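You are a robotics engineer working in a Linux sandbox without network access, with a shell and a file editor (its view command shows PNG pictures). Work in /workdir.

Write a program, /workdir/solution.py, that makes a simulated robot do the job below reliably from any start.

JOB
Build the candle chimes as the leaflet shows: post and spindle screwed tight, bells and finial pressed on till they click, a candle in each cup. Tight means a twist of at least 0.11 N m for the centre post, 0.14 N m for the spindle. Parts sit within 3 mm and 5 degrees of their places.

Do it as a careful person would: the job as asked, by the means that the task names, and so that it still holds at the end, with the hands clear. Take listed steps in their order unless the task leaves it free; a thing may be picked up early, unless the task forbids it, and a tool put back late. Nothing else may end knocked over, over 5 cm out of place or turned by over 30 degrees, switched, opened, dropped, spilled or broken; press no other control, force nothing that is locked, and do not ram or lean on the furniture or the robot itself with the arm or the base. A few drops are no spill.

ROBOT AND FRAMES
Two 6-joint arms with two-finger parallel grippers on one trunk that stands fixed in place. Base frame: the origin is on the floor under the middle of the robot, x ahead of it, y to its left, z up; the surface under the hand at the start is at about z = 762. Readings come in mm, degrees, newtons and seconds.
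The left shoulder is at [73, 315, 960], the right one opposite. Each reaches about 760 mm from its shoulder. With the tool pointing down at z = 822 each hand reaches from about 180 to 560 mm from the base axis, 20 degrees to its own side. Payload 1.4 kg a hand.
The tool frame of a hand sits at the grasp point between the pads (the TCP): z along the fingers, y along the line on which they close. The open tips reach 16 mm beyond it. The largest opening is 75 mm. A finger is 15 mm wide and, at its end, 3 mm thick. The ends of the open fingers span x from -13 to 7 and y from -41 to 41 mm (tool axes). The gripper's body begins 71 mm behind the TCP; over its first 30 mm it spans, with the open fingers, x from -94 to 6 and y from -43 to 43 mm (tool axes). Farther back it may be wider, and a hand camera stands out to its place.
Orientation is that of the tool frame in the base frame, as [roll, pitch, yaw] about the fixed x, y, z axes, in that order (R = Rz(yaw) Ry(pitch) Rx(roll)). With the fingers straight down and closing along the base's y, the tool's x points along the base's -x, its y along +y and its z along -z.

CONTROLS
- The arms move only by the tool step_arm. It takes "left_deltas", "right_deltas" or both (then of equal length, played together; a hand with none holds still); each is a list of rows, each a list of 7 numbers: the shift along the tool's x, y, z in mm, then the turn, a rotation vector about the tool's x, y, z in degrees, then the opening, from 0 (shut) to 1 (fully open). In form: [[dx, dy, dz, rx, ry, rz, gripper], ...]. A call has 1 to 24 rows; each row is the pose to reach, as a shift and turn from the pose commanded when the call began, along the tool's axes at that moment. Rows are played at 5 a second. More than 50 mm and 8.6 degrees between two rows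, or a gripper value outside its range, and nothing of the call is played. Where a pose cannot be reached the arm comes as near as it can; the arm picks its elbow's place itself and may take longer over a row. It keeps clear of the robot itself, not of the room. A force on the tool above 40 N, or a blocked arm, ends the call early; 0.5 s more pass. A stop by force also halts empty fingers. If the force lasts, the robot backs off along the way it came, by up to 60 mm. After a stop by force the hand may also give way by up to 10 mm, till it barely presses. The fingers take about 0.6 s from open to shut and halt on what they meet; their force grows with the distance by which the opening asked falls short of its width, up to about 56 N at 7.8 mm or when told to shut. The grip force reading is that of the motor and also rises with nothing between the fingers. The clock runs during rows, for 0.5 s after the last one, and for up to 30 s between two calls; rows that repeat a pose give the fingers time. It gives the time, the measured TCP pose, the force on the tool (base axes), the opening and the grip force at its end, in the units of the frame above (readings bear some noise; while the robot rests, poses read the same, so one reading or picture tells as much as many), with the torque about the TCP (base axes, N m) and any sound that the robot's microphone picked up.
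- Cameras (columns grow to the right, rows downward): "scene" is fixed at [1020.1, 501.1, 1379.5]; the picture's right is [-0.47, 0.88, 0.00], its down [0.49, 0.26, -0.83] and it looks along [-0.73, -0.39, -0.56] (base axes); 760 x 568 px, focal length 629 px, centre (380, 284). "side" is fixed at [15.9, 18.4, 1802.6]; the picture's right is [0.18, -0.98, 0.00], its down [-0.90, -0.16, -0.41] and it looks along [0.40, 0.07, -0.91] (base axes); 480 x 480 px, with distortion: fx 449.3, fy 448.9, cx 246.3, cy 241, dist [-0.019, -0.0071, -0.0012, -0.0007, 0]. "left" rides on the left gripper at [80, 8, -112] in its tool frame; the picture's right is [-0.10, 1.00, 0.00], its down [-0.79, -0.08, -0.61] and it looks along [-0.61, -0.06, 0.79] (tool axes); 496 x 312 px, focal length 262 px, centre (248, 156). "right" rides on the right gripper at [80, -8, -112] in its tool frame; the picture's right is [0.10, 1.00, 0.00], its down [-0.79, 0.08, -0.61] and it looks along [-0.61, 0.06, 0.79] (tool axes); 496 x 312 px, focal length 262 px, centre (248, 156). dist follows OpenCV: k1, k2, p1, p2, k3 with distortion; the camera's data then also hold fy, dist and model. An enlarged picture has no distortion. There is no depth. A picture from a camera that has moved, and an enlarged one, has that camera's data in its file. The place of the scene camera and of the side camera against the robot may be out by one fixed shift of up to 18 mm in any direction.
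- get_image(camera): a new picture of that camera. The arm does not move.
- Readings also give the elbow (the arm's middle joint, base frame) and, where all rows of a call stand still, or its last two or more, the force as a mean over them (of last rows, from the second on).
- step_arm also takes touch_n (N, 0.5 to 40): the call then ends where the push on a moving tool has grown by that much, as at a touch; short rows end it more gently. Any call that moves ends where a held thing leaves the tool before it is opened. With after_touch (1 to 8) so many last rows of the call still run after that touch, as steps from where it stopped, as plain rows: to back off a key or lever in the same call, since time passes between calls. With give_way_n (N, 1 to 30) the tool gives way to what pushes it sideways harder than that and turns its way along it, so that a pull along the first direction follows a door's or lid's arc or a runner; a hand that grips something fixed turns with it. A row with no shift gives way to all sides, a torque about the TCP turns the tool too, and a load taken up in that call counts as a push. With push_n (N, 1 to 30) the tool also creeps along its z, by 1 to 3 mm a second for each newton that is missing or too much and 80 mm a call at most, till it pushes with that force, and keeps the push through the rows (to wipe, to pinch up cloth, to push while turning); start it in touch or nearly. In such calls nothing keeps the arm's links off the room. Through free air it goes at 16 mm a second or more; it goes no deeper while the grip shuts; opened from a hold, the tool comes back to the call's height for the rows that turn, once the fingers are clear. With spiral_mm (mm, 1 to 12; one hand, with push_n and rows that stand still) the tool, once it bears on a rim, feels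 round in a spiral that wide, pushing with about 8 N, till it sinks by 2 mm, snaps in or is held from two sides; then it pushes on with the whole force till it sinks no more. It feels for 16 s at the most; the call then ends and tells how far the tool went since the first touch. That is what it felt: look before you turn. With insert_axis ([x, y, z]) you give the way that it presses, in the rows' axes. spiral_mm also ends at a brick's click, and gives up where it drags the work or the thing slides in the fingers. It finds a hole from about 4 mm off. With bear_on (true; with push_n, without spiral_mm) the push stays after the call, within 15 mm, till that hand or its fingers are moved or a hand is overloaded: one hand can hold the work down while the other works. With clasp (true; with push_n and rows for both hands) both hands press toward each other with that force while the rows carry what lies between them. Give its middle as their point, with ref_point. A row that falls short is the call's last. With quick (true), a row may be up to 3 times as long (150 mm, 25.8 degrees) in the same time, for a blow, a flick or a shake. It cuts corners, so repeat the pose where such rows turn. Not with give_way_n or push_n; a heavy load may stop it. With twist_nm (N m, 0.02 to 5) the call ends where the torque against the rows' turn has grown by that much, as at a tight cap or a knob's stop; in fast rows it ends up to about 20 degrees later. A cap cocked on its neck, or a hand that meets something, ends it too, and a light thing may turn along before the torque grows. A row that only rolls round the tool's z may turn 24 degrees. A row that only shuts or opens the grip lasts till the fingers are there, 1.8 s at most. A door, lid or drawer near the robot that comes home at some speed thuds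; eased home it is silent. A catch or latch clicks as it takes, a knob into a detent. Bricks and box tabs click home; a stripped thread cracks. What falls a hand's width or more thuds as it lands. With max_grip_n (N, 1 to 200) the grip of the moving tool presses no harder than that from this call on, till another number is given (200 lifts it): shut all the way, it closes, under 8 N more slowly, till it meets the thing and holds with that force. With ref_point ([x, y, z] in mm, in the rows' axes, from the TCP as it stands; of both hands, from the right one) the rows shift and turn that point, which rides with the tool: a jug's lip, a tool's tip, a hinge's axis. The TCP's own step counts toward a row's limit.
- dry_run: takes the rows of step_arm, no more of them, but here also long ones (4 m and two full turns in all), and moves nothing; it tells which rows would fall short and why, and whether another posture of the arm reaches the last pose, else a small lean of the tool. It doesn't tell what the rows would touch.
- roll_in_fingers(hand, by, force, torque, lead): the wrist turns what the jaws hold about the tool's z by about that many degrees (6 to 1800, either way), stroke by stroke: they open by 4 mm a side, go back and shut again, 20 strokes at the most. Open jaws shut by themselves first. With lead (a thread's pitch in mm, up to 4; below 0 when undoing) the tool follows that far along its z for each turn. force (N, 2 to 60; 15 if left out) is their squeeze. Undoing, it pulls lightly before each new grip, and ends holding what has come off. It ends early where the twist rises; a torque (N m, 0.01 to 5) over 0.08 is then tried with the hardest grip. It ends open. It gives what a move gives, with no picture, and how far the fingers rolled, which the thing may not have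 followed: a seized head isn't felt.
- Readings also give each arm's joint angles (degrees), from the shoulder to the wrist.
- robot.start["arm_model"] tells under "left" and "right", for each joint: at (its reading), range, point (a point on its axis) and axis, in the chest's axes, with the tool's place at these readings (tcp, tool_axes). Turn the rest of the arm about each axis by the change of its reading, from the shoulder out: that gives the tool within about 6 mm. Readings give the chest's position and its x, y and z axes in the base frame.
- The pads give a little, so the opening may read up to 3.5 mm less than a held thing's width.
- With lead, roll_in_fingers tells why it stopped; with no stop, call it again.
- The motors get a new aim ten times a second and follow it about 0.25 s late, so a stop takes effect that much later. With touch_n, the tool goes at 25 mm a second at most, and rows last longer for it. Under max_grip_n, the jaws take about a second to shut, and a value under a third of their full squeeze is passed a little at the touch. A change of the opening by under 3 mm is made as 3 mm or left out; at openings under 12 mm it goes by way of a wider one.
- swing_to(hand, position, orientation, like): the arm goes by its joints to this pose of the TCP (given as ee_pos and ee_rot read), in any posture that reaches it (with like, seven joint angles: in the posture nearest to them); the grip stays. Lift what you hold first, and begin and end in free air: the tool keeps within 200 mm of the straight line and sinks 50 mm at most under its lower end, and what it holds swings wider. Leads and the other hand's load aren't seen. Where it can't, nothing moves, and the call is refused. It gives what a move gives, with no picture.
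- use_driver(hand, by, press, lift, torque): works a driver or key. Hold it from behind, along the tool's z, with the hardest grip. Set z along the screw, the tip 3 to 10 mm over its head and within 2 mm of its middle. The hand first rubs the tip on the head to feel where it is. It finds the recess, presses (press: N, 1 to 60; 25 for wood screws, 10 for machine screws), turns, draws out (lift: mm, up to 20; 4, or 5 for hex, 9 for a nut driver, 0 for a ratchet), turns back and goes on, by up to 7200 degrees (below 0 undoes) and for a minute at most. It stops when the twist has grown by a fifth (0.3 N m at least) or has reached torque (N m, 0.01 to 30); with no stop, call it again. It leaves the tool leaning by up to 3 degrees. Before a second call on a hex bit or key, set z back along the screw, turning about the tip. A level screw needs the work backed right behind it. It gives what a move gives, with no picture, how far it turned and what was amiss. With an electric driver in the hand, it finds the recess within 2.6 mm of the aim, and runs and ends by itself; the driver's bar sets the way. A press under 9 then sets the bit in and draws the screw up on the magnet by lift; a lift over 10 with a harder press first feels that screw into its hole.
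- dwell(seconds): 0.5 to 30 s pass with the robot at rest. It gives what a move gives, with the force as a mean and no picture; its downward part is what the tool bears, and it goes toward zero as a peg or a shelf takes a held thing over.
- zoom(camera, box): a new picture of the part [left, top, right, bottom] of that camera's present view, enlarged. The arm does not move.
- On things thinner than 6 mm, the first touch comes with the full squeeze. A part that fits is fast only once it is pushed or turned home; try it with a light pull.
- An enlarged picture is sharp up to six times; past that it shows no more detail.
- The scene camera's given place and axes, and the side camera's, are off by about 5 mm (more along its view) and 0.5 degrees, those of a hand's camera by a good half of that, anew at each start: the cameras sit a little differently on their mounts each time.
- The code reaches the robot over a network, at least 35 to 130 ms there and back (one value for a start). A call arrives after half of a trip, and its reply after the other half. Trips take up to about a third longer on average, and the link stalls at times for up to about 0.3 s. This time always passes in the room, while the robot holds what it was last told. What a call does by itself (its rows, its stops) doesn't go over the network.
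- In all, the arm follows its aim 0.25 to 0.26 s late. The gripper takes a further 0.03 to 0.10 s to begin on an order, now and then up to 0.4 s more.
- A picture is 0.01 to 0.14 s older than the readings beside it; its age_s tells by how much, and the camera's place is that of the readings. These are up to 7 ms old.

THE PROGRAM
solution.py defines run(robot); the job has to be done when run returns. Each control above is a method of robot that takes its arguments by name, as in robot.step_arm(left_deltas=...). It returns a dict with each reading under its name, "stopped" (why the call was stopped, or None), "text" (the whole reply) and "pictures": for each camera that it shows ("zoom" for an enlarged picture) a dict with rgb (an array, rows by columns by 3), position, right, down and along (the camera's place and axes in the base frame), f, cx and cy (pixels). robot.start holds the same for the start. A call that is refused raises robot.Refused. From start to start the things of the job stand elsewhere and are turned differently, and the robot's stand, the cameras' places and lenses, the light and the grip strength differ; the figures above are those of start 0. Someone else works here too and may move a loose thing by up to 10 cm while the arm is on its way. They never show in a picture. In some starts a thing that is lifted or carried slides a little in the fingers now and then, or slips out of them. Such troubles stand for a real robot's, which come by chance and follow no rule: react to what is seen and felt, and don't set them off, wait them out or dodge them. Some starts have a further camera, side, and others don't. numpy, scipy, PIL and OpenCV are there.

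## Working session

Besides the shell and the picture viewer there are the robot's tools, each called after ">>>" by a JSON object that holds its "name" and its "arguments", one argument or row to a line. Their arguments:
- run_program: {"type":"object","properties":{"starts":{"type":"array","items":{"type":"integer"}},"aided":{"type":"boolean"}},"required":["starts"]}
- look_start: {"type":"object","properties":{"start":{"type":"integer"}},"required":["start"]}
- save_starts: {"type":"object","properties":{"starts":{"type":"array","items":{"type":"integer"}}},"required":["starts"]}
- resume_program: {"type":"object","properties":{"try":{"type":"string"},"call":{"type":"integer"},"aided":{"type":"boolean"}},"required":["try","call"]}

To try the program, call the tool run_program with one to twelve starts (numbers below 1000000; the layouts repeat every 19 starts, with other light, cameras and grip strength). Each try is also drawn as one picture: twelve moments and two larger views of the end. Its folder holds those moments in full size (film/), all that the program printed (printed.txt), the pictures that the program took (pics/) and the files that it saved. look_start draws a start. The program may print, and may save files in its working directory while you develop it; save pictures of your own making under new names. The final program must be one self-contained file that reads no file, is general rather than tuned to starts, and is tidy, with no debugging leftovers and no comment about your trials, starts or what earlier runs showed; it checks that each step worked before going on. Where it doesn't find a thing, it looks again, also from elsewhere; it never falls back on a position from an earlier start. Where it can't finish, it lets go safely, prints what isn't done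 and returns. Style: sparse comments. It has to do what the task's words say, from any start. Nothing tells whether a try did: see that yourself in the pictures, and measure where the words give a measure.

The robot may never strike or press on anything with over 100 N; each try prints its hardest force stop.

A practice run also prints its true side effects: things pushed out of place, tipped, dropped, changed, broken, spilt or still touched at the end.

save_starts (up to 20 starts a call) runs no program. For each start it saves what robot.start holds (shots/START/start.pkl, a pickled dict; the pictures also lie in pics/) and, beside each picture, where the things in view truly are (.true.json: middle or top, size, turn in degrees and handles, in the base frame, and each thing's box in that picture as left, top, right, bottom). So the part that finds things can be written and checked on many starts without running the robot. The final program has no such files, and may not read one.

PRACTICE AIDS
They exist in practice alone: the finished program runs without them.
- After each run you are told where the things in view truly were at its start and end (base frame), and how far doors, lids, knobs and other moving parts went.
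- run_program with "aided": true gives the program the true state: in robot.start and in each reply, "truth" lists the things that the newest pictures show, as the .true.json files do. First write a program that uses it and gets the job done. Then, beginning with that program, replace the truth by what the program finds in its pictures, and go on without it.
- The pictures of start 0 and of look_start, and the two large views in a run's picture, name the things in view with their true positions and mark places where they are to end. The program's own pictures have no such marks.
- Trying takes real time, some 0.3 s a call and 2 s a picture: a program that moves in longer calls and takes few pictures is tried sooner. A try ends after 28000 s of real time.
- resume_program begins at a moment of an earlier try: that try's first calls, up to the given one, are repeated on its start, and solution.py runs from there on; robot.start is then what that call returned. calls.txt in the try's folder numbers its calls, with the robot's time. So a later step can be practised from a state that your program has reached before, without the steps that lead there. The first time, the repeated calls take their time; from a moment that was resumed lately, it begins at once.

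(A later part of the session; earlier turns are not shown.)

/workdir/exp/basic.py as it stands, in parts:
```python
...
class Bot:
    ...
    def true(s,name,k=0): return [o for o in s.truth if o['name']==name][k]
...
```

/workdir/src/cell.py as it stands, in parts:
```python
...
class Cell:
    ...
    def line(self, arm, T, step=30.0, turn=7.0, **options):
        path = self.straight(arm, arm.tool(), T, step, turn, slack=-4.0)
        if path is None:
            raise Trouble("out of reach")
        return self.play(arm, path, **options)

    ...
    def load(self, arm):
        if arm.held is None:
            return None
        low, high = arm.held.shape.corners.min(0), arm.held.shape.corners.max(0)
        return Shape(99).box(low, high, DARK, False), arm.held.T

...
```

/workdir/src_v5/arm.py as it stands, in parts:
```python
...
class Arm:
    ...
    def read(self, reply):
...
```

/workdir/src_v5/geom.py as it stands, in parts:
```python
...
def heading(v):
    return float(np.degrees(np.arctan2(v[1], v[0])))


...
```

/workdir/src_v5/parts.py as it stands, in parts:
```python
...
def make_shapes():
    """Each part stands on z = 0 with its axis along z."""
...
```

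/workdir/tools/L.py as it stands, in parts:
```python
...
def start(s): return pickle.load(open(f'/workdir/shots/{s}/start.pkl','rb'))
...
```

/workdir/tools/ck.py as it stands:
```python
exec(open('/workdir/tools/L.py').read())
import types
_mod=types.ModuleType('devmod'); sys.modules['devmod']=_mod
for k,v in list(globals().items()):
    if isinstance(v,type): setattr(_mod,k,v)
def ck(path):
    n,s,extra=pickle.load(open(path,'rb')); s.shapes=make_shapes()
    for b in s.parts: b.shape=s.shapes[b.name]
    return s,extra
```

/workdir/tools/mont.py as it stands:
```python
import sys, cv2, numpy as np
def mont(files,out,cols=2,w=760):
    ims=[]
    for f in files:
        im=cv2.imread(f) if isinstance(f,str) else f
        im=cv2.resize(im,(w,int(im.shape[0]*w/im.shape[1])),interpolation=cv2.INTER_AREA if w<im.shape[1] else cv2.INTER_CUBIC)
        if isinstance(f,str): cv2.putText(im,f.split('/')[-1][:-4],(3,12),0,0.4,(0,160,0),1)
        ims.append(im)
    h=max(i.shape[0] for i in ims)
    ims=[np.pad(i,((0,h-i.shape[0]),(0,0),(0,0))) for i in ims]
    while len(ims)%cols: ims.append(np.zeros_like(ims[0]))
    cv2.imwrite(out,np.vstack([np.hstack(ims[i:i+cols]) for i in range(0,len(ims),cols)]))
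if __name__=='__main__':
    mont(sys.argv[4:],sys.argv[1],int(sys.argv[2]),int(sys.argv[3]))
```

View /tmp/m.png

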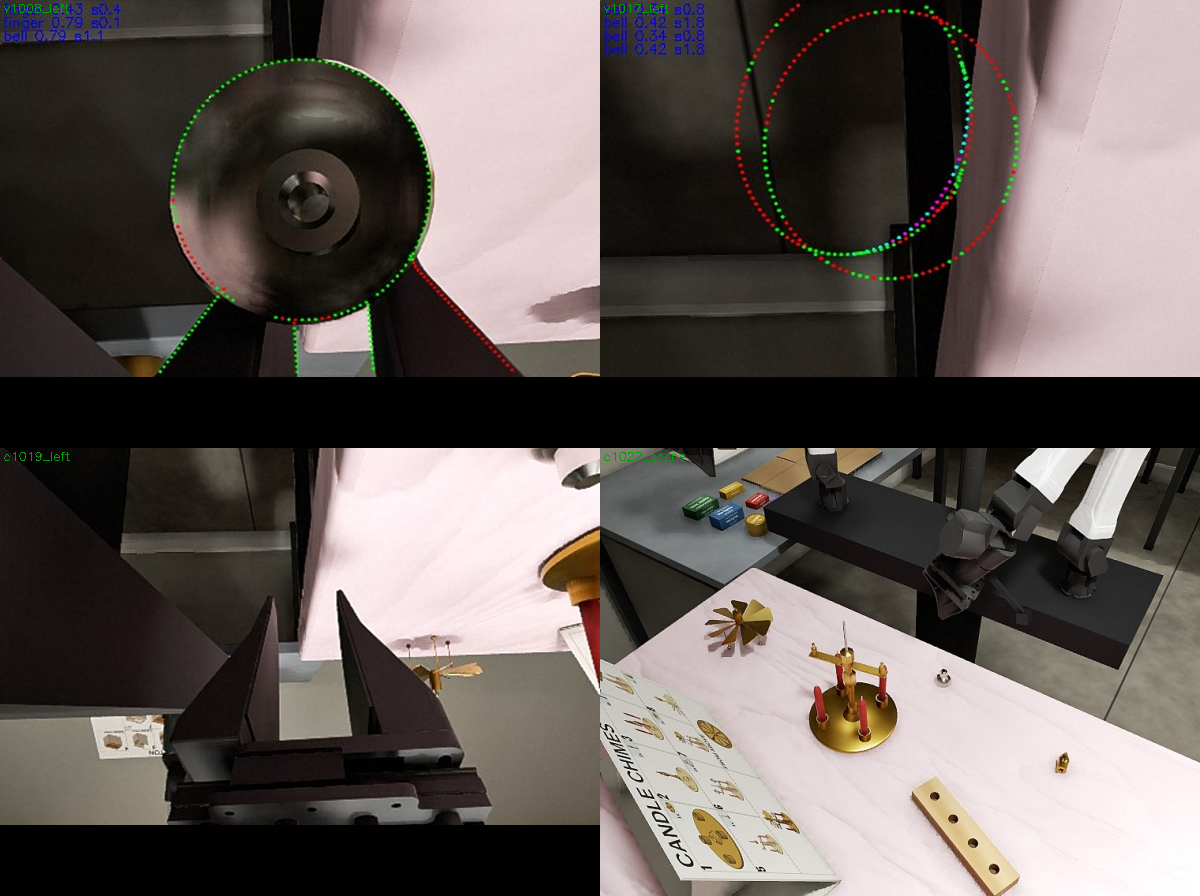

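```bash
cd /workdir && cat > /tmp/edge.py <<'E'
import pickle,json,numpy as np,cv2,glob
from scipy.spatial import ConvexHull
ims=[]
for k in range(19):
    st=pickle.load(open(f'shots/{k}/start.pkl','rb')); p=st['pictures']['scene']
    tj=json.load(open(glob.glob(f'shots/{k}/pics/*scene*.true.json')[0]))
    things=tj if isinstance(tj,list) else tj.get('things',tj)
    xs,ys=np.meshgrid(np.arange(100,800,3.),np.arange(750,-650,-3.),indexing='ij')
    P=np.stack([xs,ys,0*xs+762],-1)-np.array(p['position'])
    z=P@np.array(p['along']); u=P@np.array(p['right'])/z*p['f']+p['cx']; v=P@np.array(p['down'])/z*p['f']+p['cy']
    im=cv2.remap(np.asarray(p['rgb'])[...,::-1].copy(),u.astype('f4'),v.astype('f4'),1)[::-1].copy()
    px=lambda x,y:(int((750-y)/3),int((800-x)/3))
    pts=np.array([t['centre'][:2] for t in things])
    h=pts[ConvexHull(pts).vertices]
    cv2.polylines(im,[np.array([px(*q) for q in h])],True,(0,160,0),1)
    for x in (240,300): cv2.line(im,px(x,750),px(x,-650),(255,0,0),1)
    cv2.putText(im,str(k),(5,20),0,.7,(0,255,255),2); ims.append(im)
ims.append(0*ims[0])
cv2.imwrite('/tmp/m.png',np.vstack([np.hstack(ims[i:i+4]) for i in range(0,20,4)]))
E
python3 /tmp/edge.py
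```

```text
(no output)
```

View /tmp/m.png

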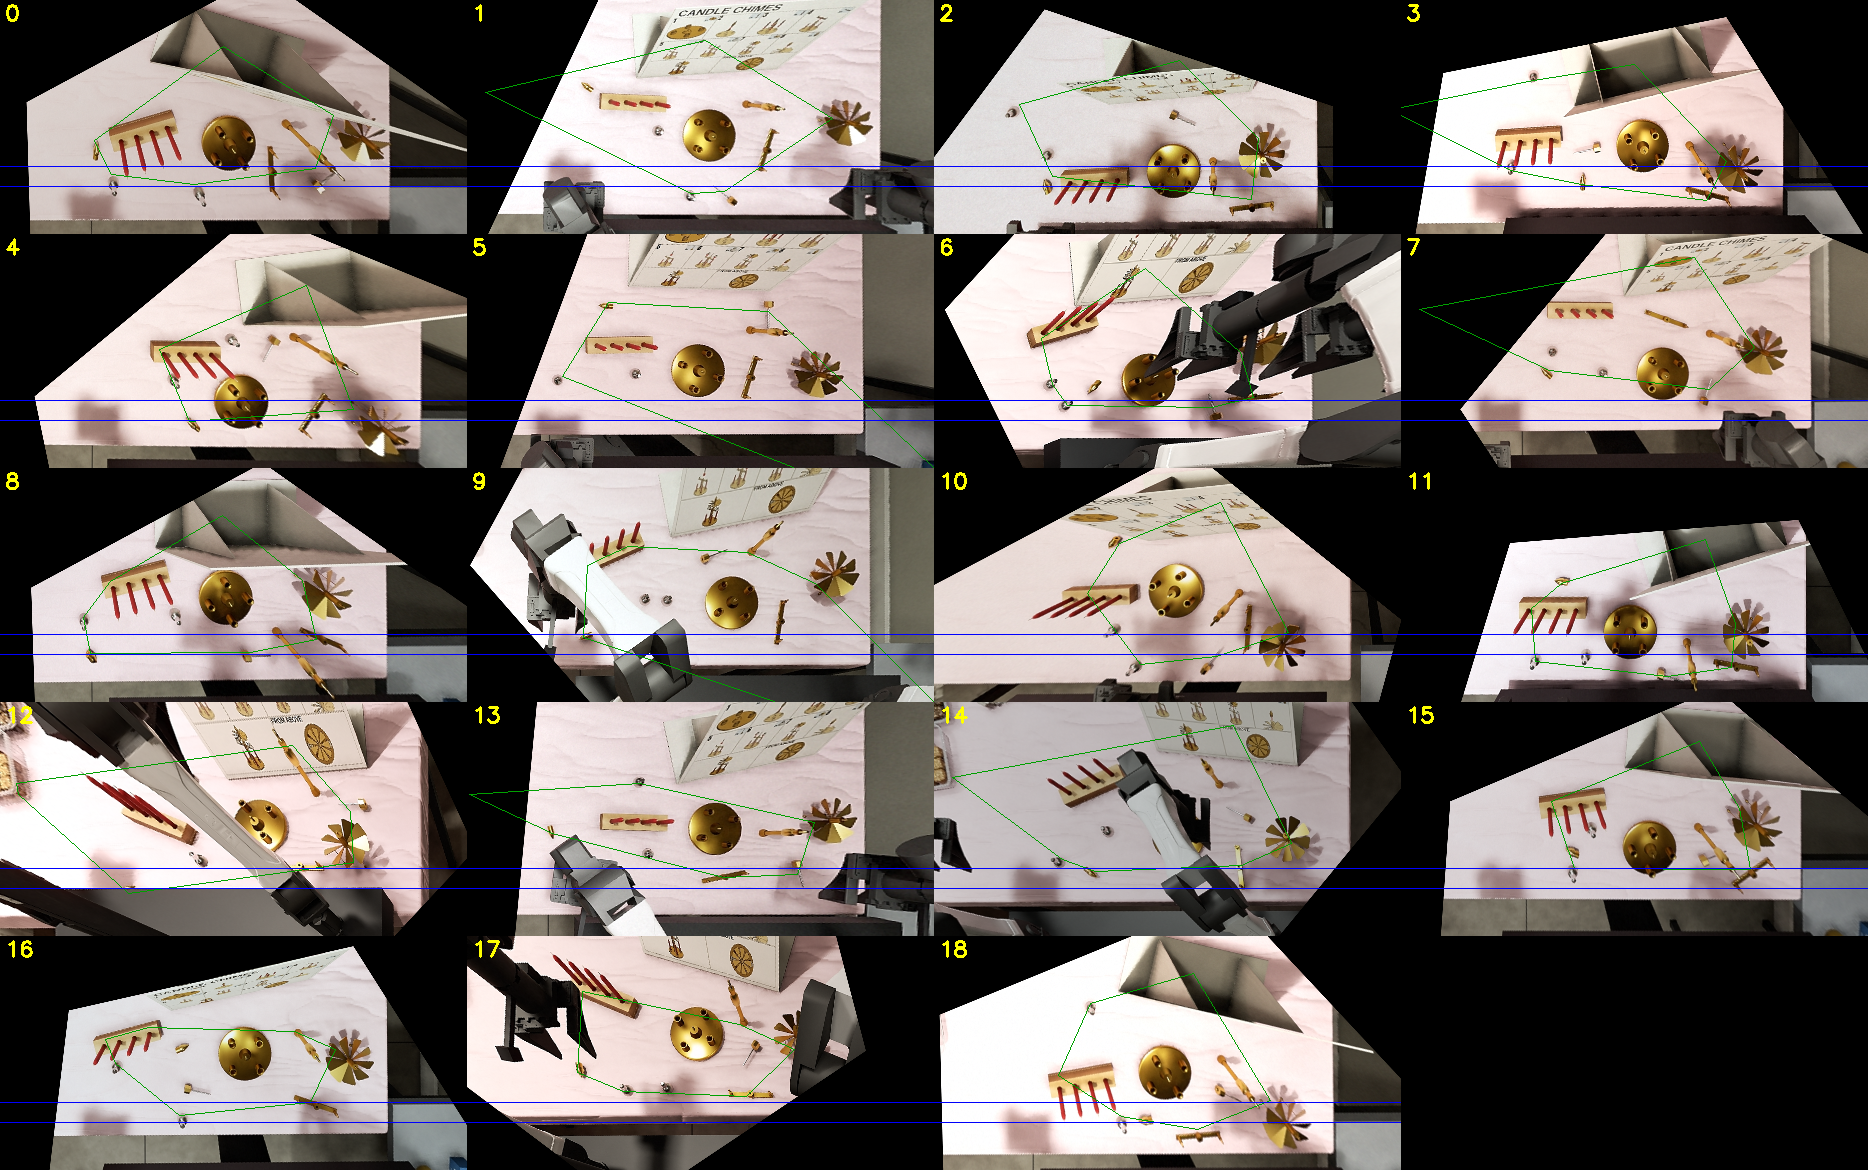

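```bash
cd /workdir && for s in 50 51 52 54 56; do echo == $s; grep -n -E "^TROUBLE|DROP|GAVE|END|CRASH|STOPPED" runs/030_start$s/log.txt | cut -c1-110; done
```

```text
== 50
126:DROP post from [ 513.3 -186.1  868.7] 
130:TROUBLE Slipped('the post has slipped') t119 #78 command:887 <play:911 <travel:1012 <bring:1911 <start_thr
162:CRASH Traceback (most recent call last):
== 51
133:DROP post from [ 390.7 -138.   871.9] 
137:TROUBLE Slipped('the post has slipped') t144 #85 command:887 <play:911 <travel:1012 <bring:1911 <start_thr
543:DROP candle from [423.7 323.4 859.4] 
547:TROUBLE Slipped('the candle has slipped') t585 #432 command:887 <play:911 <travel:1012 <bring:1911 <place:
737:DROP arm from [260.9 -18.1 817.4] 
741:TROUBLE Slipped('the arm has slipped') t738 #582 command:887 <play:911 <travel:1012 <bring:1911 <place_arm
850:DROP spindle from [ 269.2 -239.8  815.2] 
854:TROUBLE Slipped('the spindle has slipped') t830 #667 command:887 <play:911 <travel:1012 <put_aside:1809 <m
937:TROUBLE Slipped('the spindle has slipped') t897 #729 command:887 <play:911 <rise:1020 <lift:1748 <l:2388 <
1321:DROP bell from [329.2 209.7 777. ] 
1325:TROUBLE Slipped('the bell has slipped') t1370 #1050 command:887 <play:911 <rise:1020 <lift:1748 <l:2388 <
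1415:DROP bell from [543.6 236.8 777. ] 
1419:TROUBLE Slipped('the bell has slipped') t1441 #1122 command:887 <play:911 <rise:1020 <lift:1748 <l:2388 <
1562:DROP wheel from [ 425.8 -291.6  849.5] 
1566:TROUBLE Slipped('the wheel has slipped') t1552 #1232 command:887 <play:911 <travel:1012 <bring:1911 <plac
1702:GAVE UP Missing("it can't find the wheel") vane wheel on the spindle #1313 
1703:STOPPED Missing("it can't find the wheel") Traceback (most recent call last):
1728:END t1700 cpu229 MB381 
== 52
351:DROP candle from [563.  243.2 861.8] 
355:TROUBLE Slipped('the candle has slipped') t418 #293 command:887 <play:911 <travel:1012 <bring:1911 <place:
440:TROUBLE Trouble('the candle lies otherwise') t478 #353 check:1685 <approach:1708 <grasp:1729 <lift:1747 <l
523:DROP candle from [542.9 284.7 860.3] 
527:TROUBLE Slipped('the candle has slipped') t543 #418 command:887 <play:911 <travel:1012 <bring:1911 <place:
747:DROP arm from [ 319.2 -167.   818.3] 
751:TROUBLE Slipped('the arm has slipped') t711 #586 command:887 <play:911 <travel:1012 <bring:1911 <place_arm
1221:DROP bell from [325.4 371.5 821.6] 
1225:TROUBLE Slipped('the bell has slipped') t1260 #997 command:887 <play:911 <travel:1012 <bring:1911 <press_
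1456:DROP wheel from [ 391.  -318.4  848.8] 
1460:TROUBLE Slipped('the wheel has slipped') t1447 #1177 command:887 <play:911 <travel:1012 <bring:1911 <plac
1659:END t1602 cpu189 MB412 
== 54
910:DROP bell from [413.7 406.5 777. ] 
914:TROUBLE Slipped('the bell has slipped') t1033 #771 command:887 <play:911 <rise:1020 <lift:1748 <l:2388 <ta
1031:DROP bell from [256.4 213.  820.1] 
1035:TROUBLE Slipped('the bell has slipped') t1121 #859 command:887 <play:911 <travel:1012 <bring:1911 <press_
1141:DROP wheel from [ 453.5 -255.7  846.5] 
1145:TROUBLE Slipped('the wheel has slipped') t1202 #941 command:887 <play:911 <travel:1012 <bring:1911 <place
1302:GAVE UP Missing("it can't find the wheel") vane wheel on the spindle #1027 
1303:STOPPED Missing("it can't find the wheel") Traceback (most recent call last):
1328:END t1355 cpu196 MB410 
== 56
100:DROP post from [ 436.7 -112.7  869.9] 
104:TROUBLE Slipped('the post has slipped') t114 #67 command:887 <play:911 <travel:1012 <bring:1911 <start_thr
144:TROUBLE Lost("the spindle isn't where it was") t150 #93 review:1701 <check:1690 <approach:1708 <grasp:1729
361:DROP candle from [398.6 244.5 818.1] 
365:TROUBLE Slipped('the candle has slipped') t442 #287 command:887 <play:911 <rise:1020 <lift:1748 <l:2388 <t
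580:DROP candle from [371.6 377.4 861.8] 
584:TROUBLE Slipped('the candle has slipped') t611 #457 command:887 <play:911 <travel:1012 <bring:1911 <place:
750:GAVE UP Missing("it can't find the candle") candle 4 in its cup #553 
889:TROUBLE Lost("the arm isn't where it was") t858 #657 verify:1931 <leave:1919 <place_arm:1996 <perform:2200
1072:GAVE UP Missing("it can't find the arm") bell arm on the post #758 
1073:STOPPED Missing("it can't find the arm") Traceback (most recent call last):
1098:END t1015 cpu167 MB391 
```

```bash
cd /workdir && ls runs/030_start51/c12* runs/030_start54/c09* | head -20; cat runs/030_start51/*.txt 2>/dev/null | grep -i "truly" | head; ls runs/030_start51 | grep -v jpg; sed -n 1566,1590p runs/030_start51/log.txt | cut -c1-200
```

```text
runs/030_start51/c1244_scene.jpg
runs/030_start51/c1247_right.jpg
runs/030_start51/c1249_right.jpg
runs/030_start51/c1251_right.jpg
runs/030_start51/c1253_right.jpg
runs/030_start51/c1256_left.jpg
runs/030_start51/c1259_right.jpg
runs/030_start51/c1262_left.jpg
runs/030_start51/c1264_left.jpg
runs/030_start51/c1266_left.jpg
runs/030_start51/c1268_left.jpg
runs/030_start51/c1270_left.jpg
runs/030_start51/c1272_left.jpg
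runs/030_start51/c1274_left.jpg
runs/030_start51/c1275_scene.jpg
runs/030_start51/c1277_right.jpg
runs/030_start51/c1279_right.jpg
runs/030_start51/c1281_right.jpg
runs/030_start51/c1284_right.jpg
runs/030_start51/c1287_left.jpg
calls.pkl
calls.txt
ck_0.pkl
ck_1.pkl
ck_2.pkl
ck_3.pkl
ck_4.pkl
ck_5.pkl
ck_6.pkl
ck_7.pkl
ck_8.pkl
ck_9.pkl
film
film.png
log.txt
pics
printed.txt
solution.py
TROUBLE Slipped('the wheel has slipped') t1552 #1232 command:887 <play:911 <travel:1012 <bring:1911 <place:1934 <place_wheel:1988 <perform:2200 <build:2225 
  #1233 t1554 L3 1.4mm 0.3d g28 > 247.0 468.2 984.1 F1,-0,1 M-0.04 op28.5 sq0   
  #1234 t1555 L2 0.0mm 0.0d g36 > 247.2 468.1 984.0 F-1,0,-0 M0.02 op35.5 sq0   
  #1235 t1556 R3 0.0mm 0.1d g0 > 427.9 -117.1 1077.3 F0,-0,-0 M0.00 op0.0 sq34   
  #1236 t1557 R2 0.0mm 0.0d g36 > 427.8 -117.1 1077.4 F0,1,0 M0.00 op35.9 sq0   
  #1237 t1558 R4 27.9mm 0.3d g36 > 426.1 -117.5 1104.3 F-2,-1,-1 M0.00 op35.9 sq0   
  #1238 t1560 R4 25.8mm 0.4d g36 > 424.5 -118.6 1132.0 F-1,-0,-1 M0.06 op35.9 sq0   
  #1239 t1561 R4 27.4mm 0.4d g36 > 423.6 -119.5 1160.6 F-4,-1,-4 M-0.01 op35.9 sq0   
-- trace wheel 
-- stays wheel 
  #1240 t1565 R14 442.2mm 77.1d g36 > 247.8 -469.9 986.6 F2,-3,2 M0.06 op35.9 sq0   
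  #1241 t1568 L14 440.2mm 82.4d g36 > 315.4 76.4 1111.0 F-4,4,-5 M0.00 op35.5 sq0   
   @1242 left: whee 11/1.7 whee 14/13.1 
   @1243 scene: whee 6/1.2 whee 8/12.9 
 chart scene @1244 
   @1244 scene: base 80/0.0 post 87/0.0 arm 71/0.0 
 guess wheel 0.37 at [ 294.6 -219.   775.5] cpu1.7 
  #1245 t1575 L14 440.9mm 82.1d g36 > 250.0 469.9 985.3 F1,0,-0 M0.01 op35.5 sq0   
  #1246 t1578 R11 338.5mm 68.8d g36 > 316.2 -154.4 968.6 F-1,-1,-0 M0.01 op35.9 sq0   
 chart right @1247 
   @1247 right: base 76/2.9 post 82/0.1 arm 78/0.3 
 guess wheel 0.31 at [453.7  17.  775.5] cpu0.9 
  #1248 t1582 R6 143.9mm 7.8d g36 > 458.7 -140.7 969.9 F-3,0,-1 M-0.02 op35.9 sq0   
 chart right @1249 
   @1249 right: base 84/2.0 post 80/0.3 arm 83/0.2 
```

```bash
cd /workdir && ls runs/030_start54 | grep ^c | sed -n 25,34p | tr '\n' ' '; python3 tools/mont.py /tmp/m.png 2 700 runs/030_start51/c1244_scene.jpg runs/030_start51/c1249_right.jpg $(ls runs/030_start54/c09[5-6]*scene.jpg | head -1) $(ls runs/030_start54/c09[5-6]*right.jpg | head -1)
```

```text
c0971_left.jpg c0973_left.jpg c0975_left.jpg c0977_left.jpg c0979_left.jpg c0981_left.jpg c0983_left.jpg c0985_left.jpg c0986_scene.jpg c0987_side.jpg 
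```

View /tmp/m.png

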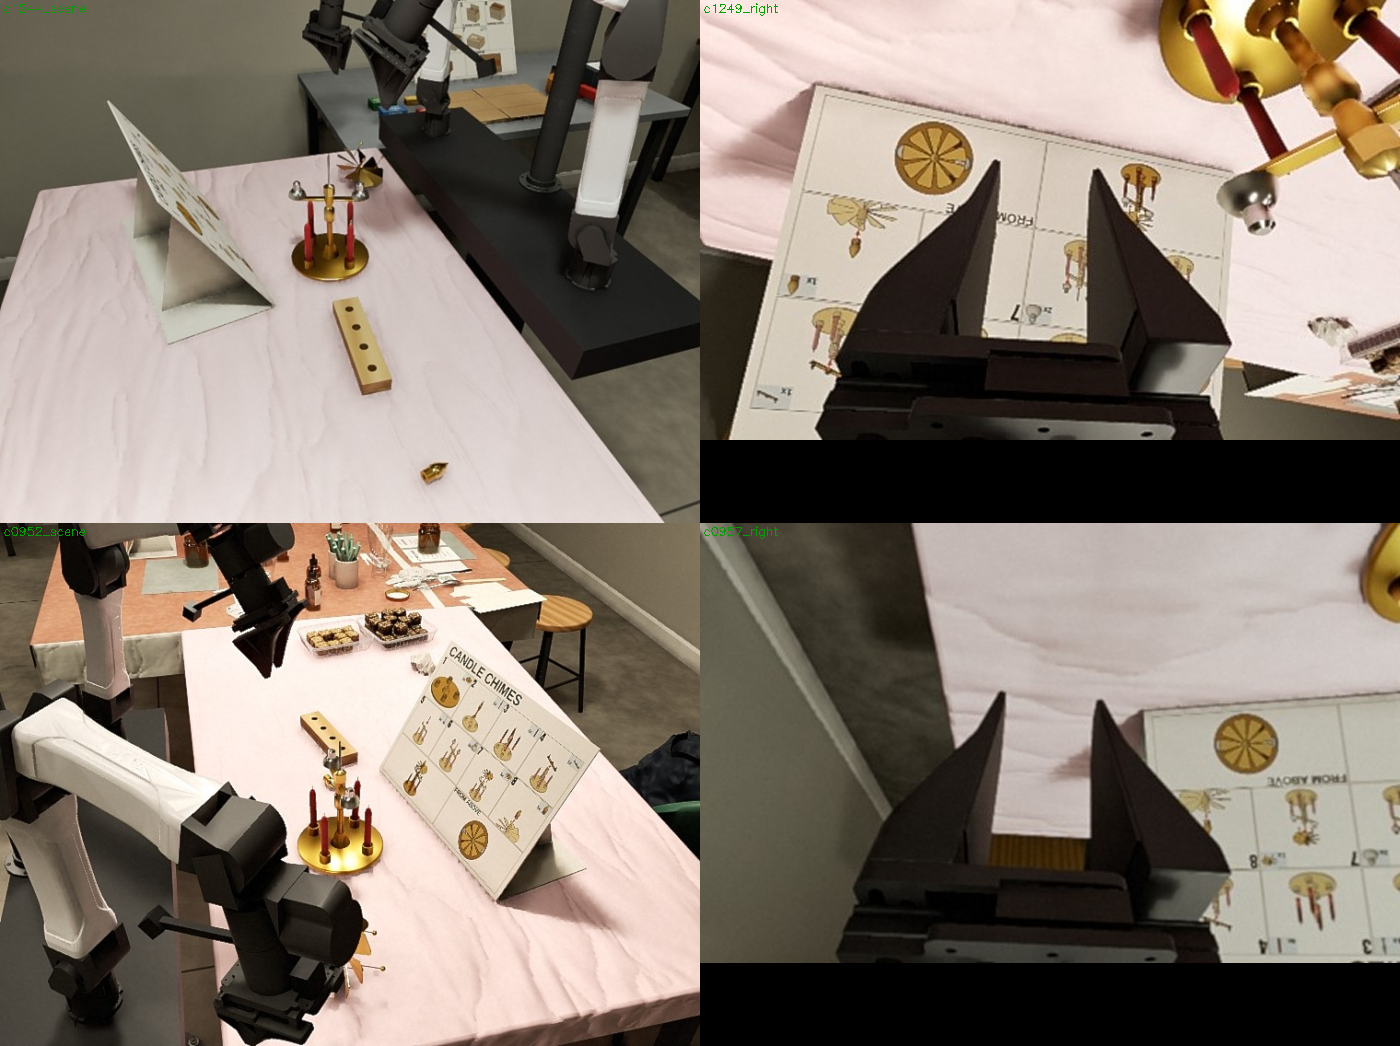

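```bash
cd /workdir && ls runs/030_start54 | grep -E "^c(09[5-9]|10)" | tr '\n' ' '; sed -n 1145,1200p runs/030_start54/log.txt | grep -E "guess|chart|confirm|whee" | cut -c1-150; python3 tools/mont.py /tmp/m.png 3 560 runs/030_start54/c0953_side.jpg runs/030_start54/c0955_right.jpg runs/030_start54/c0959_right.jpg runs/030_start54/c0986_scene.jpg runs/030_start54/c0987_side.jpg runs/030_start54/c0961_right.jpg
```

```text
c0952_scene.jpg c0953_side.jpg c0957_right.jpg c0959_right.jpg c0962_right.jpg c0964_right.jpg c0967_right.jpg c0971_left.jpg c0973_left.jpg c0975_left.jpg c0977_left.jpg c0979_left.jpg c0981_left.jpg c0983_left.jpg c0985_left.jpg c0986_scene.jpg c0987_side.jpg c0990_right.jpg c0992_right.jpg c0995_right.jpg c0998_right.jpg c1001_right.jpg c1004_right.jpg c1008_left.jpg c1010_left.jpg c1012_left.jpg c1017_left.jpg c1019_left.jpg c1021_left.jpg c1023_left.jpg c1025_left.jpg c1027_left.jpg TROUBLE Slipped('the wheel has slipped') t1202 #941 command:887 <play:911 <travel:1012 <bring:1911 <place:1934 <place_wheel:1988 <perform:2200 <build:
-- trace wheel 
-- stays wheel 
   @950 left: fing 91/0.0 whee 14/4.1 whee 12/8.3 
   @951 side: whee 8/0.9 whee 10/12.3 
 chart scene @952 
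 guess wheel 0.37 at [489.8  28.3 775.5] cpu2.7 
 chart side @953 
 guess wheel 0.51 at [ 432.1 -258.   775.5] cpu2.0 
   @954 side: whee 59!10/7.6 whee 14/1.8 whee 12/3.1 whee 11/2.3 whee 13/5.7 
 confirm wheel False  
 chart right @957 
 guess wheel 0.21 at [434.  -97.8 762. ] cpu1.8 
 chart right @959 
 guess wheel 0.51 at [ 424.9 -251.9  775.5] cpu2.8 
   @960 right: whee 25/3.3 whee 18/4.0 whee 18/4.0 whee 17/5.5 whee 16/3.4 
 confirm wheel False  
 chart right @962 
 guess wheel 0.37 at [472.3  67.3 775.5] cpu1.0 
 chart right @964 
 guess wheel 0.54 at [ 429.  -255.   775.5] cpu2.7 
   @965 right: whee 38!4/5.7 whee 24/4.9 whee 15/2.0 
 confirm wheel False  
 chart right @967 
 guess wheel 0.63 at [ 426.2 -283.7  775.5] cpu2.9 
   @968 right: whee 33!3/7.9 whee 41!4/6.1 whee 20/2.7 whee 20/2.0 whee 19/2.0 
 confirm wheel False  
 chart left @971 
 guess wheel 0.37 at [479.2  12.2 775.5] cpu0.8 
 chart left @973 [ WARN:0@0.019] global loadsave.cpp:275 findDecoder imread_('runs/030_start54/c0955_right.jpg'): can't open/read file: check file path/integrity
Traceback (most recent call last):
  File "/workdir/tools/mont.py", line 14, in <module>
    mont(sys.argv[4:],sys.argv[1],int(sys.argv[2]),int(sys.argv[3]))
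    ~~~~^^^^^^^^^^^^^^^^^^^^^^^^^^^^^^^^^^^^^^^^^^^^^^^^^^^^^^^^^^^^
  File "/workdir/tools/mont.py", line 6, in mont
    im=cv2.resize(im,(w,int(im.shape[0]*w/im.shape[1])),interpolation=cv2.INTER_AREA if w<im.shape[1] else cv2.INTER_CUBIC)
                            ^^^^^^^^
AttributeError: 'NoneType' object has no attribute 'shape'
```

View /tmp/m.png

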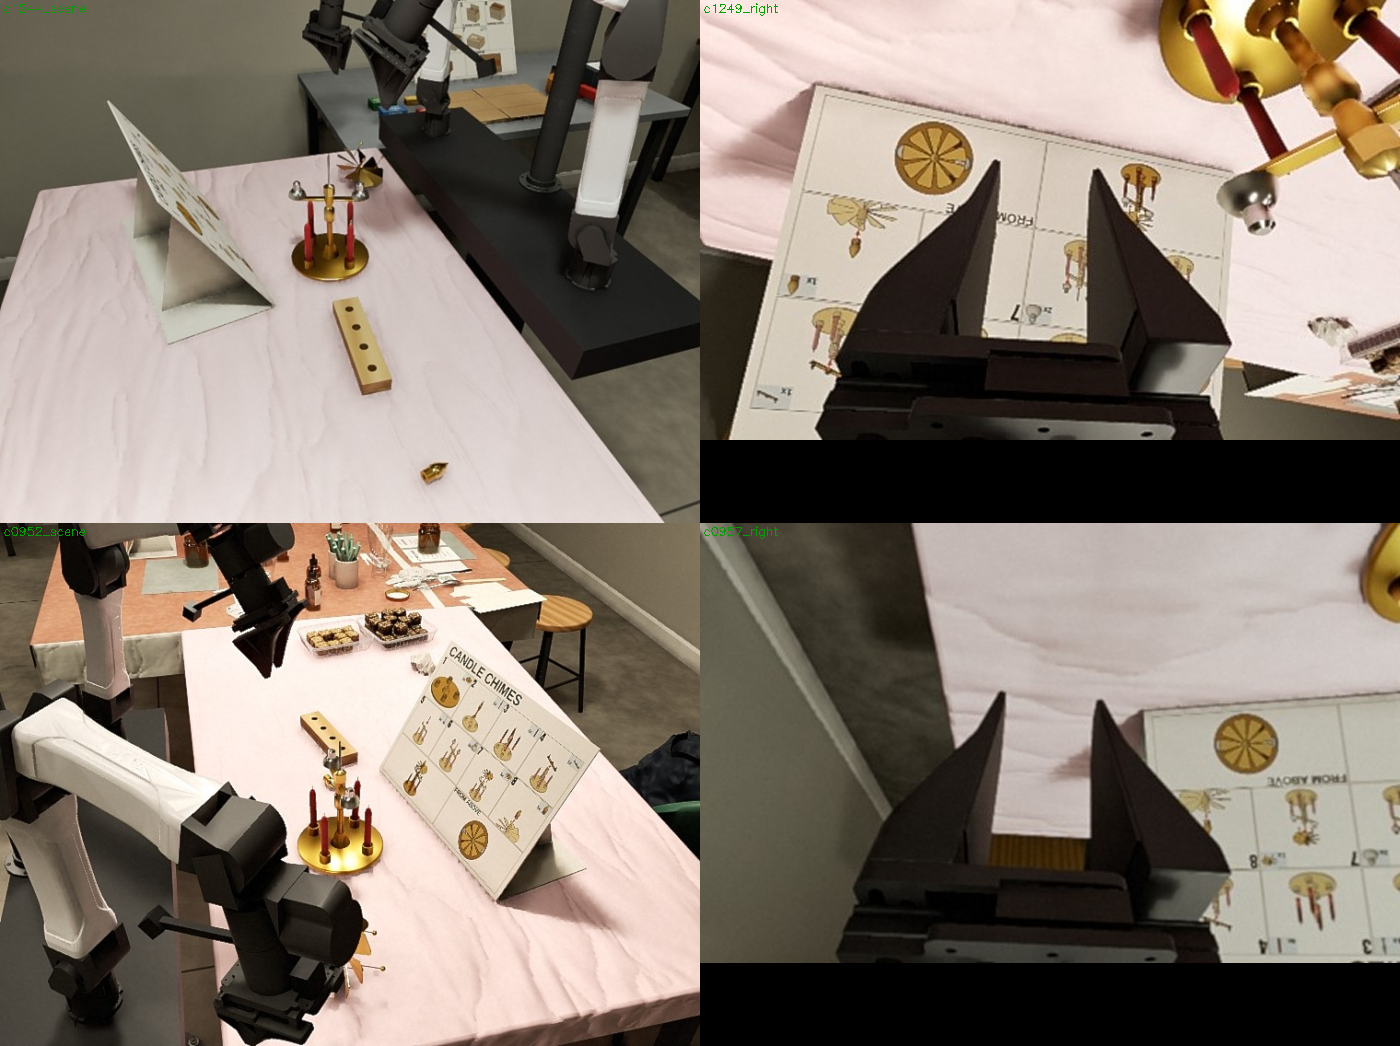

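```bash
cd /workdir && R=runs/030_start54; python3 tools/mont.py /tmp/m.png 3 560 $R/v0954_side.jpg $R/v0960_right.jpg $R/c0964_right.jpg $R/c0986_scene.jpg $R/v0968_right.jpg $R/c0967_right.jpg
```

```text
(no output)
```

View /tmp/m.png

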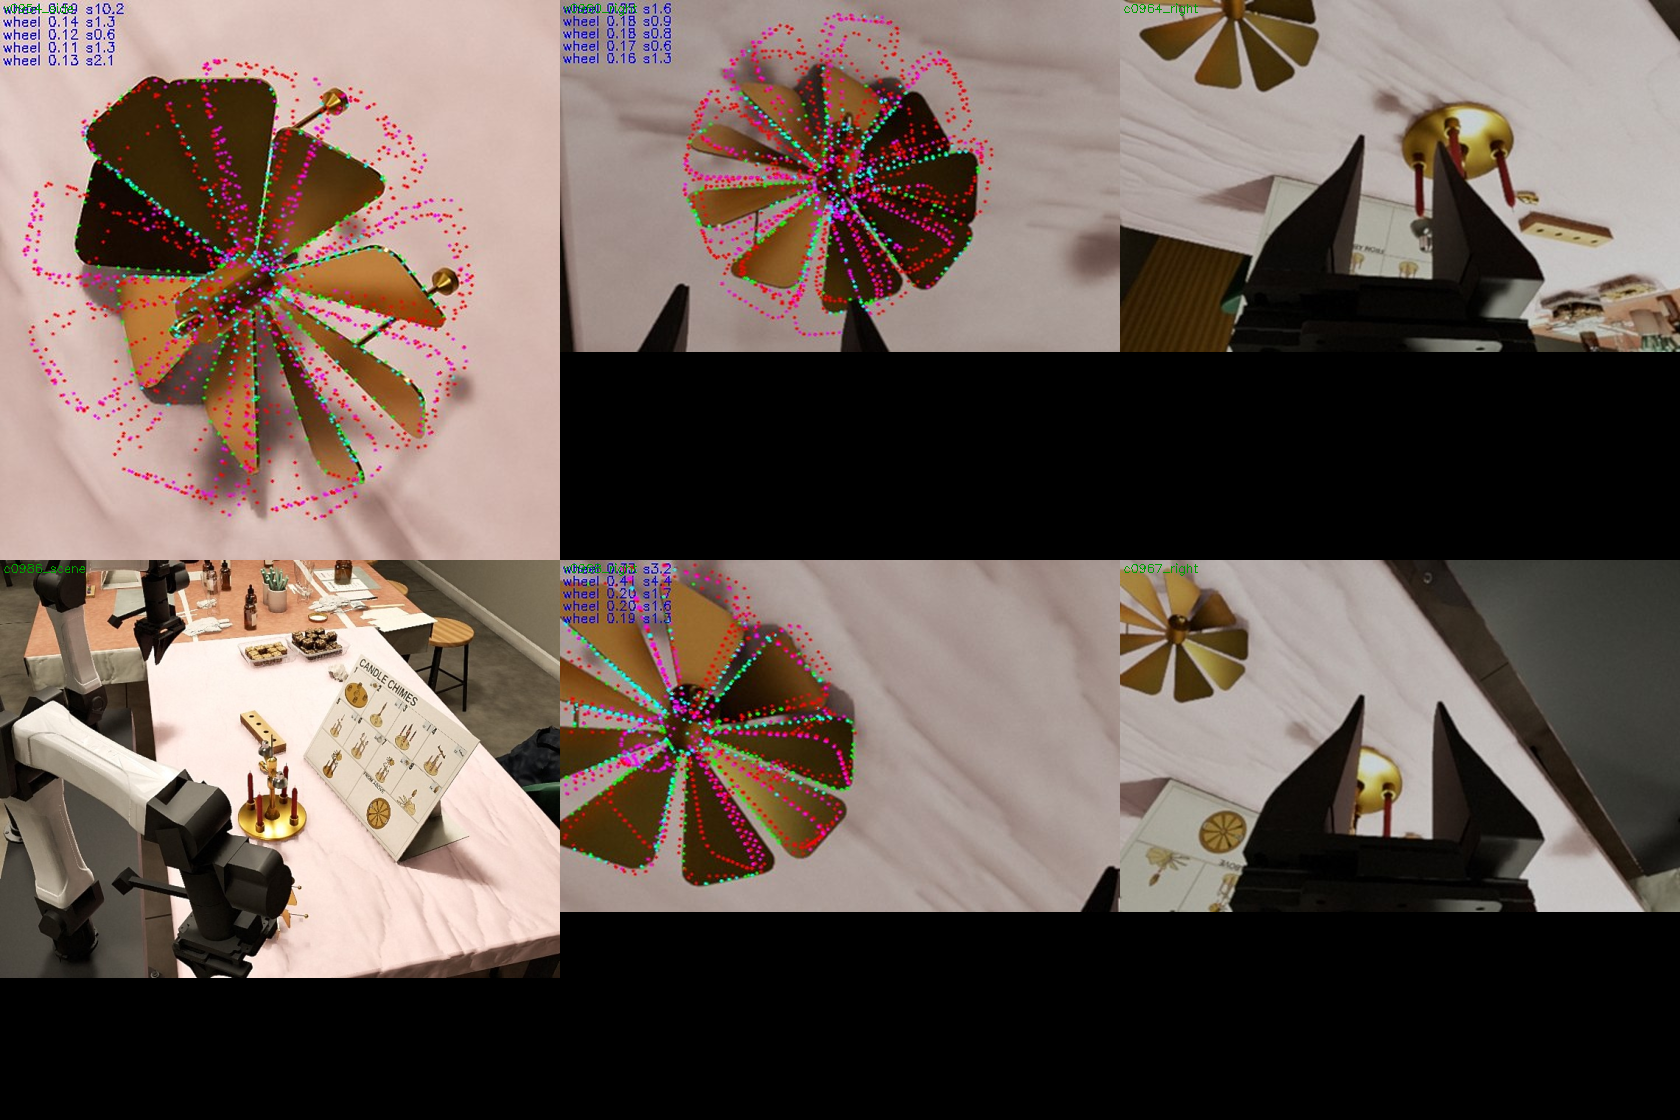

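```bash
cd /workdir && cat > /tmp/rests.py <<'E'
exec(''.join(open('/workdir/src/%s.py'%n).read()+'\n' for n in 'geom shape parts'.split()))
S=make_shapes()
for name,com in (('wheel',(0,0,55)),('arm',(0,0,4)),('bell',(0,0,12)),('post',(0,0,62))):
    h=ConvexHull(S[name].corners); seen=[]
    for eq,sx in zip(h.equations,h.simplices):
        n=eq[:3]; c=np.array(com,float); p=c-n*(n@c+eq[3]); A=h.points[sx]
        w=np.linalg.lstsq(np.vstack([A.T,np.ones(3)]),np.r_[p,1],rcond=None)[0]
        if w.min()>-1e-6:
            t=np.degrees(np.arccos(-n[2])); hd=heading(n)%(120 if name=='wheel' else 360)
            k=(round(t),round(hd))
            if k not in seen: seen.append(k); 
    print(name,sorted(seen))
E
python3 /tmp/rests.py; grep -h "TRUE" runs/030_start54/log.txt | head -3; cat tools/plan2.py; cat tools/plan3.py
```

```text
wheel [(0, 0), (46, 60), (58, 90), (62, 10), (153, 32), (153, 72), (153, 112), (180, 0)]
arm [(0, 180), (90, 88), (90, 92), (90, 268), (90, 272), (105, 0), (105, 180), (180, 0)]
bell [(0, 0), (111, 15), (111, 45), (111, 75), (111, 105), (111, 135), (111, 165), (111, 195), (111, 225), (111, 255), (111, 285), (111, 315), (111, 345), (180, 0)]
post [(0, 0), (91, 0), (91, 15), (91, 45), (91, 75), (91, 90), (91, 105), (91, 135), (91, 165), (91, 180), (91, 195), (91, 225), (91, 255), (91, 270), (91, 285), (91, 315), (91, 345), (180, 0)]
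exec(open('/workdir/tools/ck.py').read())
def parked(job):
    for a in job.arms:
        q=a.solve(pose([250, 470 * a.sign, 985], tool_rot(40 * a.sign, 10))); a.joints.q=q; a.joints.nudge(np.zeros(6)); a.aimed=q
        for k,l in a.links.items(): l.T=a.joints.links[k]
def gd(T): return 'lean %d/%d'%(180-tilt(T),wrap(heading(T[:3,1])-90))
def load(s):
    job,_=ck(f'/workdir/cks/{s}.pkl'); parked(job)
    class R: start=start(s)
    fresh=Job(R()); job.stand=fresh.stand
    for k,v in vars(fresh).items():
        if not hasattr(job,k): setattr(job,k,v)
    for a,b in zip(job.arms,fresh.arms): a.jaw_points=b.jaw_points; a.held_at=None; a.refused=[]
    across = [thing.middle()[1] for thing in job.things]; job.span=(min(across),max(across))
    return job
def plan(job,only=None):
    out=[]
    for st in job.steps():
        p=st.part; spot=st.spot; fit=FITS[p.name]; h=job.holder(p); yaws=range(0,360,20)
        if st.text.startswith('candle 1'):
            for x in [t for t in job.things if t.parent is None and lying(t) and t.middle()[0]<230]:
                g=grips_for(x)
                if not any(job.picks(a,x,g) for a in job.arms):
                    u=best_first(job.moving_options(x,job.places(x,x.world(),[(0.,a,G) for a in job.arms for G,_ in g[:3:2]])))
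                    out.append('DRAW %s'%x.name+str([(int(o[0]),o[1].name,gd(o[3][0][0]),int(o[1].own_room(o[1].solve(o[3][0][0]))),o[3][1][0][:2,3].round()) for o in u]))
                    if u: x.T=u[0][3][1][0]@inv(u[0][2])
        if p.name=='arm': yaws=heading((inv(h.world()) @ job.base.world())[:3, 0])+np.arange(0,360,90)
        seats=spun(h.world()@pose([*spot,fit.landing]),yaws); seat=seats[0]
        if only is None or p.name in only:
            t=time.process_time(); o=sorted(job.grip_options(p,seats,fit.over+16),key=lambda o:-o[0])
            txt='%s %s'%(p.name[:4],'%d%s'%(o[0][0],o[0][1].name[0]) if o else 'NONE')
            if o and only: txt+=' '+gd(o[0][3][0][0])
            if (not o or o[0][0]<68) and p.parent is None:
                pl=job.places(p,p.world(),job.onward(p,seats,fit.over+16)); u=best_first(job.moving_options(p,pl))
                if u: T=u[0][3][0][0]; sl=np.degrees(np.arcsin(T[:3,1]@p.world()[:3,2])); ro=np.degrees(np.arcsin(T[2,1])); rm=u[0][1].own_room(u[0][1].solve(T))
                txt+=' turn(%d) %s'%(len(pl),'%d%s %s slant %d roll %d stand %d to %s'%(u[0][0],u[0][1].name[0],gd(T),sl,ro,rm,u[0][3][1][0][:2,3].round()) if u else 'NONE')
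            out.append(txt+(' (%.0fs)'%(time.process_time()-t) if time.process_time()-t>3 else ''))
        p.parent=h; p.T=inv(h.world())@shifted(seat,UP*(fit.home-fit.landing))
    return out
if __name__=='__main__':
    only=sys.argv[2].split(',') if len(sys.argv)>2 else None
    for s in (range(19) if sys.argv[1]=='all' else map(int,sys.argv[1].split(','))):
        print('%2d'%s,'; '.join(plan(load(s),only)),flush=True)
exec(open('/workdir/tools/plan2.py').read().split("if __name__")[0])
name=sys.argv[2]; rng=np.random.default_rng(1)
for s in map(int,sys.argv[1].split(',')):
  for k in range(4):
    job=load(s); p=job.named(name)[0]; rest=RESTS[name][0 if name in('spindle','finial','candle') else 1]
    others=cKDTree(np.vstack([apply(t.world(),t.shape.cloud) for t in job.things if t is not p]))
    while True:
        R=yaw_rot(rng.uniform(0,360))@rot(level(rest.toward+90)*np.radians(rest.tilt))
        m=p.middle()*rng.uniform(.5,1); m=p.middle()+(job.base.middle()-p.middle())*rng.uniform(0,.6)+rng.normal(0,35,3)
        T=pose(m,R)@pose(-UP*CORES[name]); T=shifted(T,UP*(TABLE-apply(T,p.shape.corners)[:,2].min()))
        if others.query(apply(T,p.shape.cloud))[0].min()>2 and m[0]>200: break
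    p.parent=None; p.T=T; job.steps0=job.steps
    print(s,p.middle().round(),int(heading(T[:3,2])),'room %d'%others.query(apply(T,p.shape.cloud))[0].min(),[x for x in plan(job,[name]) if not x.startswith('DRAW')][:1],flush=True)
```

```bash
cd /workdir && for d in runs/0*_start*; do [ -f $d/log.txt ] || continue; grep -q "^DROP" $d/log.txt && continue; n=$(grep -c "^STEP" $d/log.txt); s=$(grep -E "^TROUBLE Slipped" $d/log.txt | sed -E "s/TROUBLE Slipped\('the (\w+) has slipped'\) t([0-9]+) #([0-9]+) \S+ <\S+ <(\w+):\S+ <(\w+).*/\1@\3:\4<\5/" | tr '\n' ' '); [ -n "$s" ] && echo "$(basename $d) steps=$n $s $(grep -E '^(DONE|STOPPED)' $d/log.txt | cut -c1-60)"; done; ls -d runs/0*_start* | wc -l
```

```text
023_start11 steps=19 spindle@215:rise<lift  STOPPED Trouble('no way to take the bell') Traceback (most r
023_start18 steps=12 spindle@623:travel<bring  DONE 
023_start7 steps=7 arm@505:travel<bring  STOPPED Missing("it can't find the arm") Traceback (most rec
028_start43 steps=14 spindle@530:travel<put_aside  DONE 
029_start38 steps=14 spindle@596:rise<lift  DONE 
029_start41 steps=16 post@64:rise<lift  DONE 
114
```

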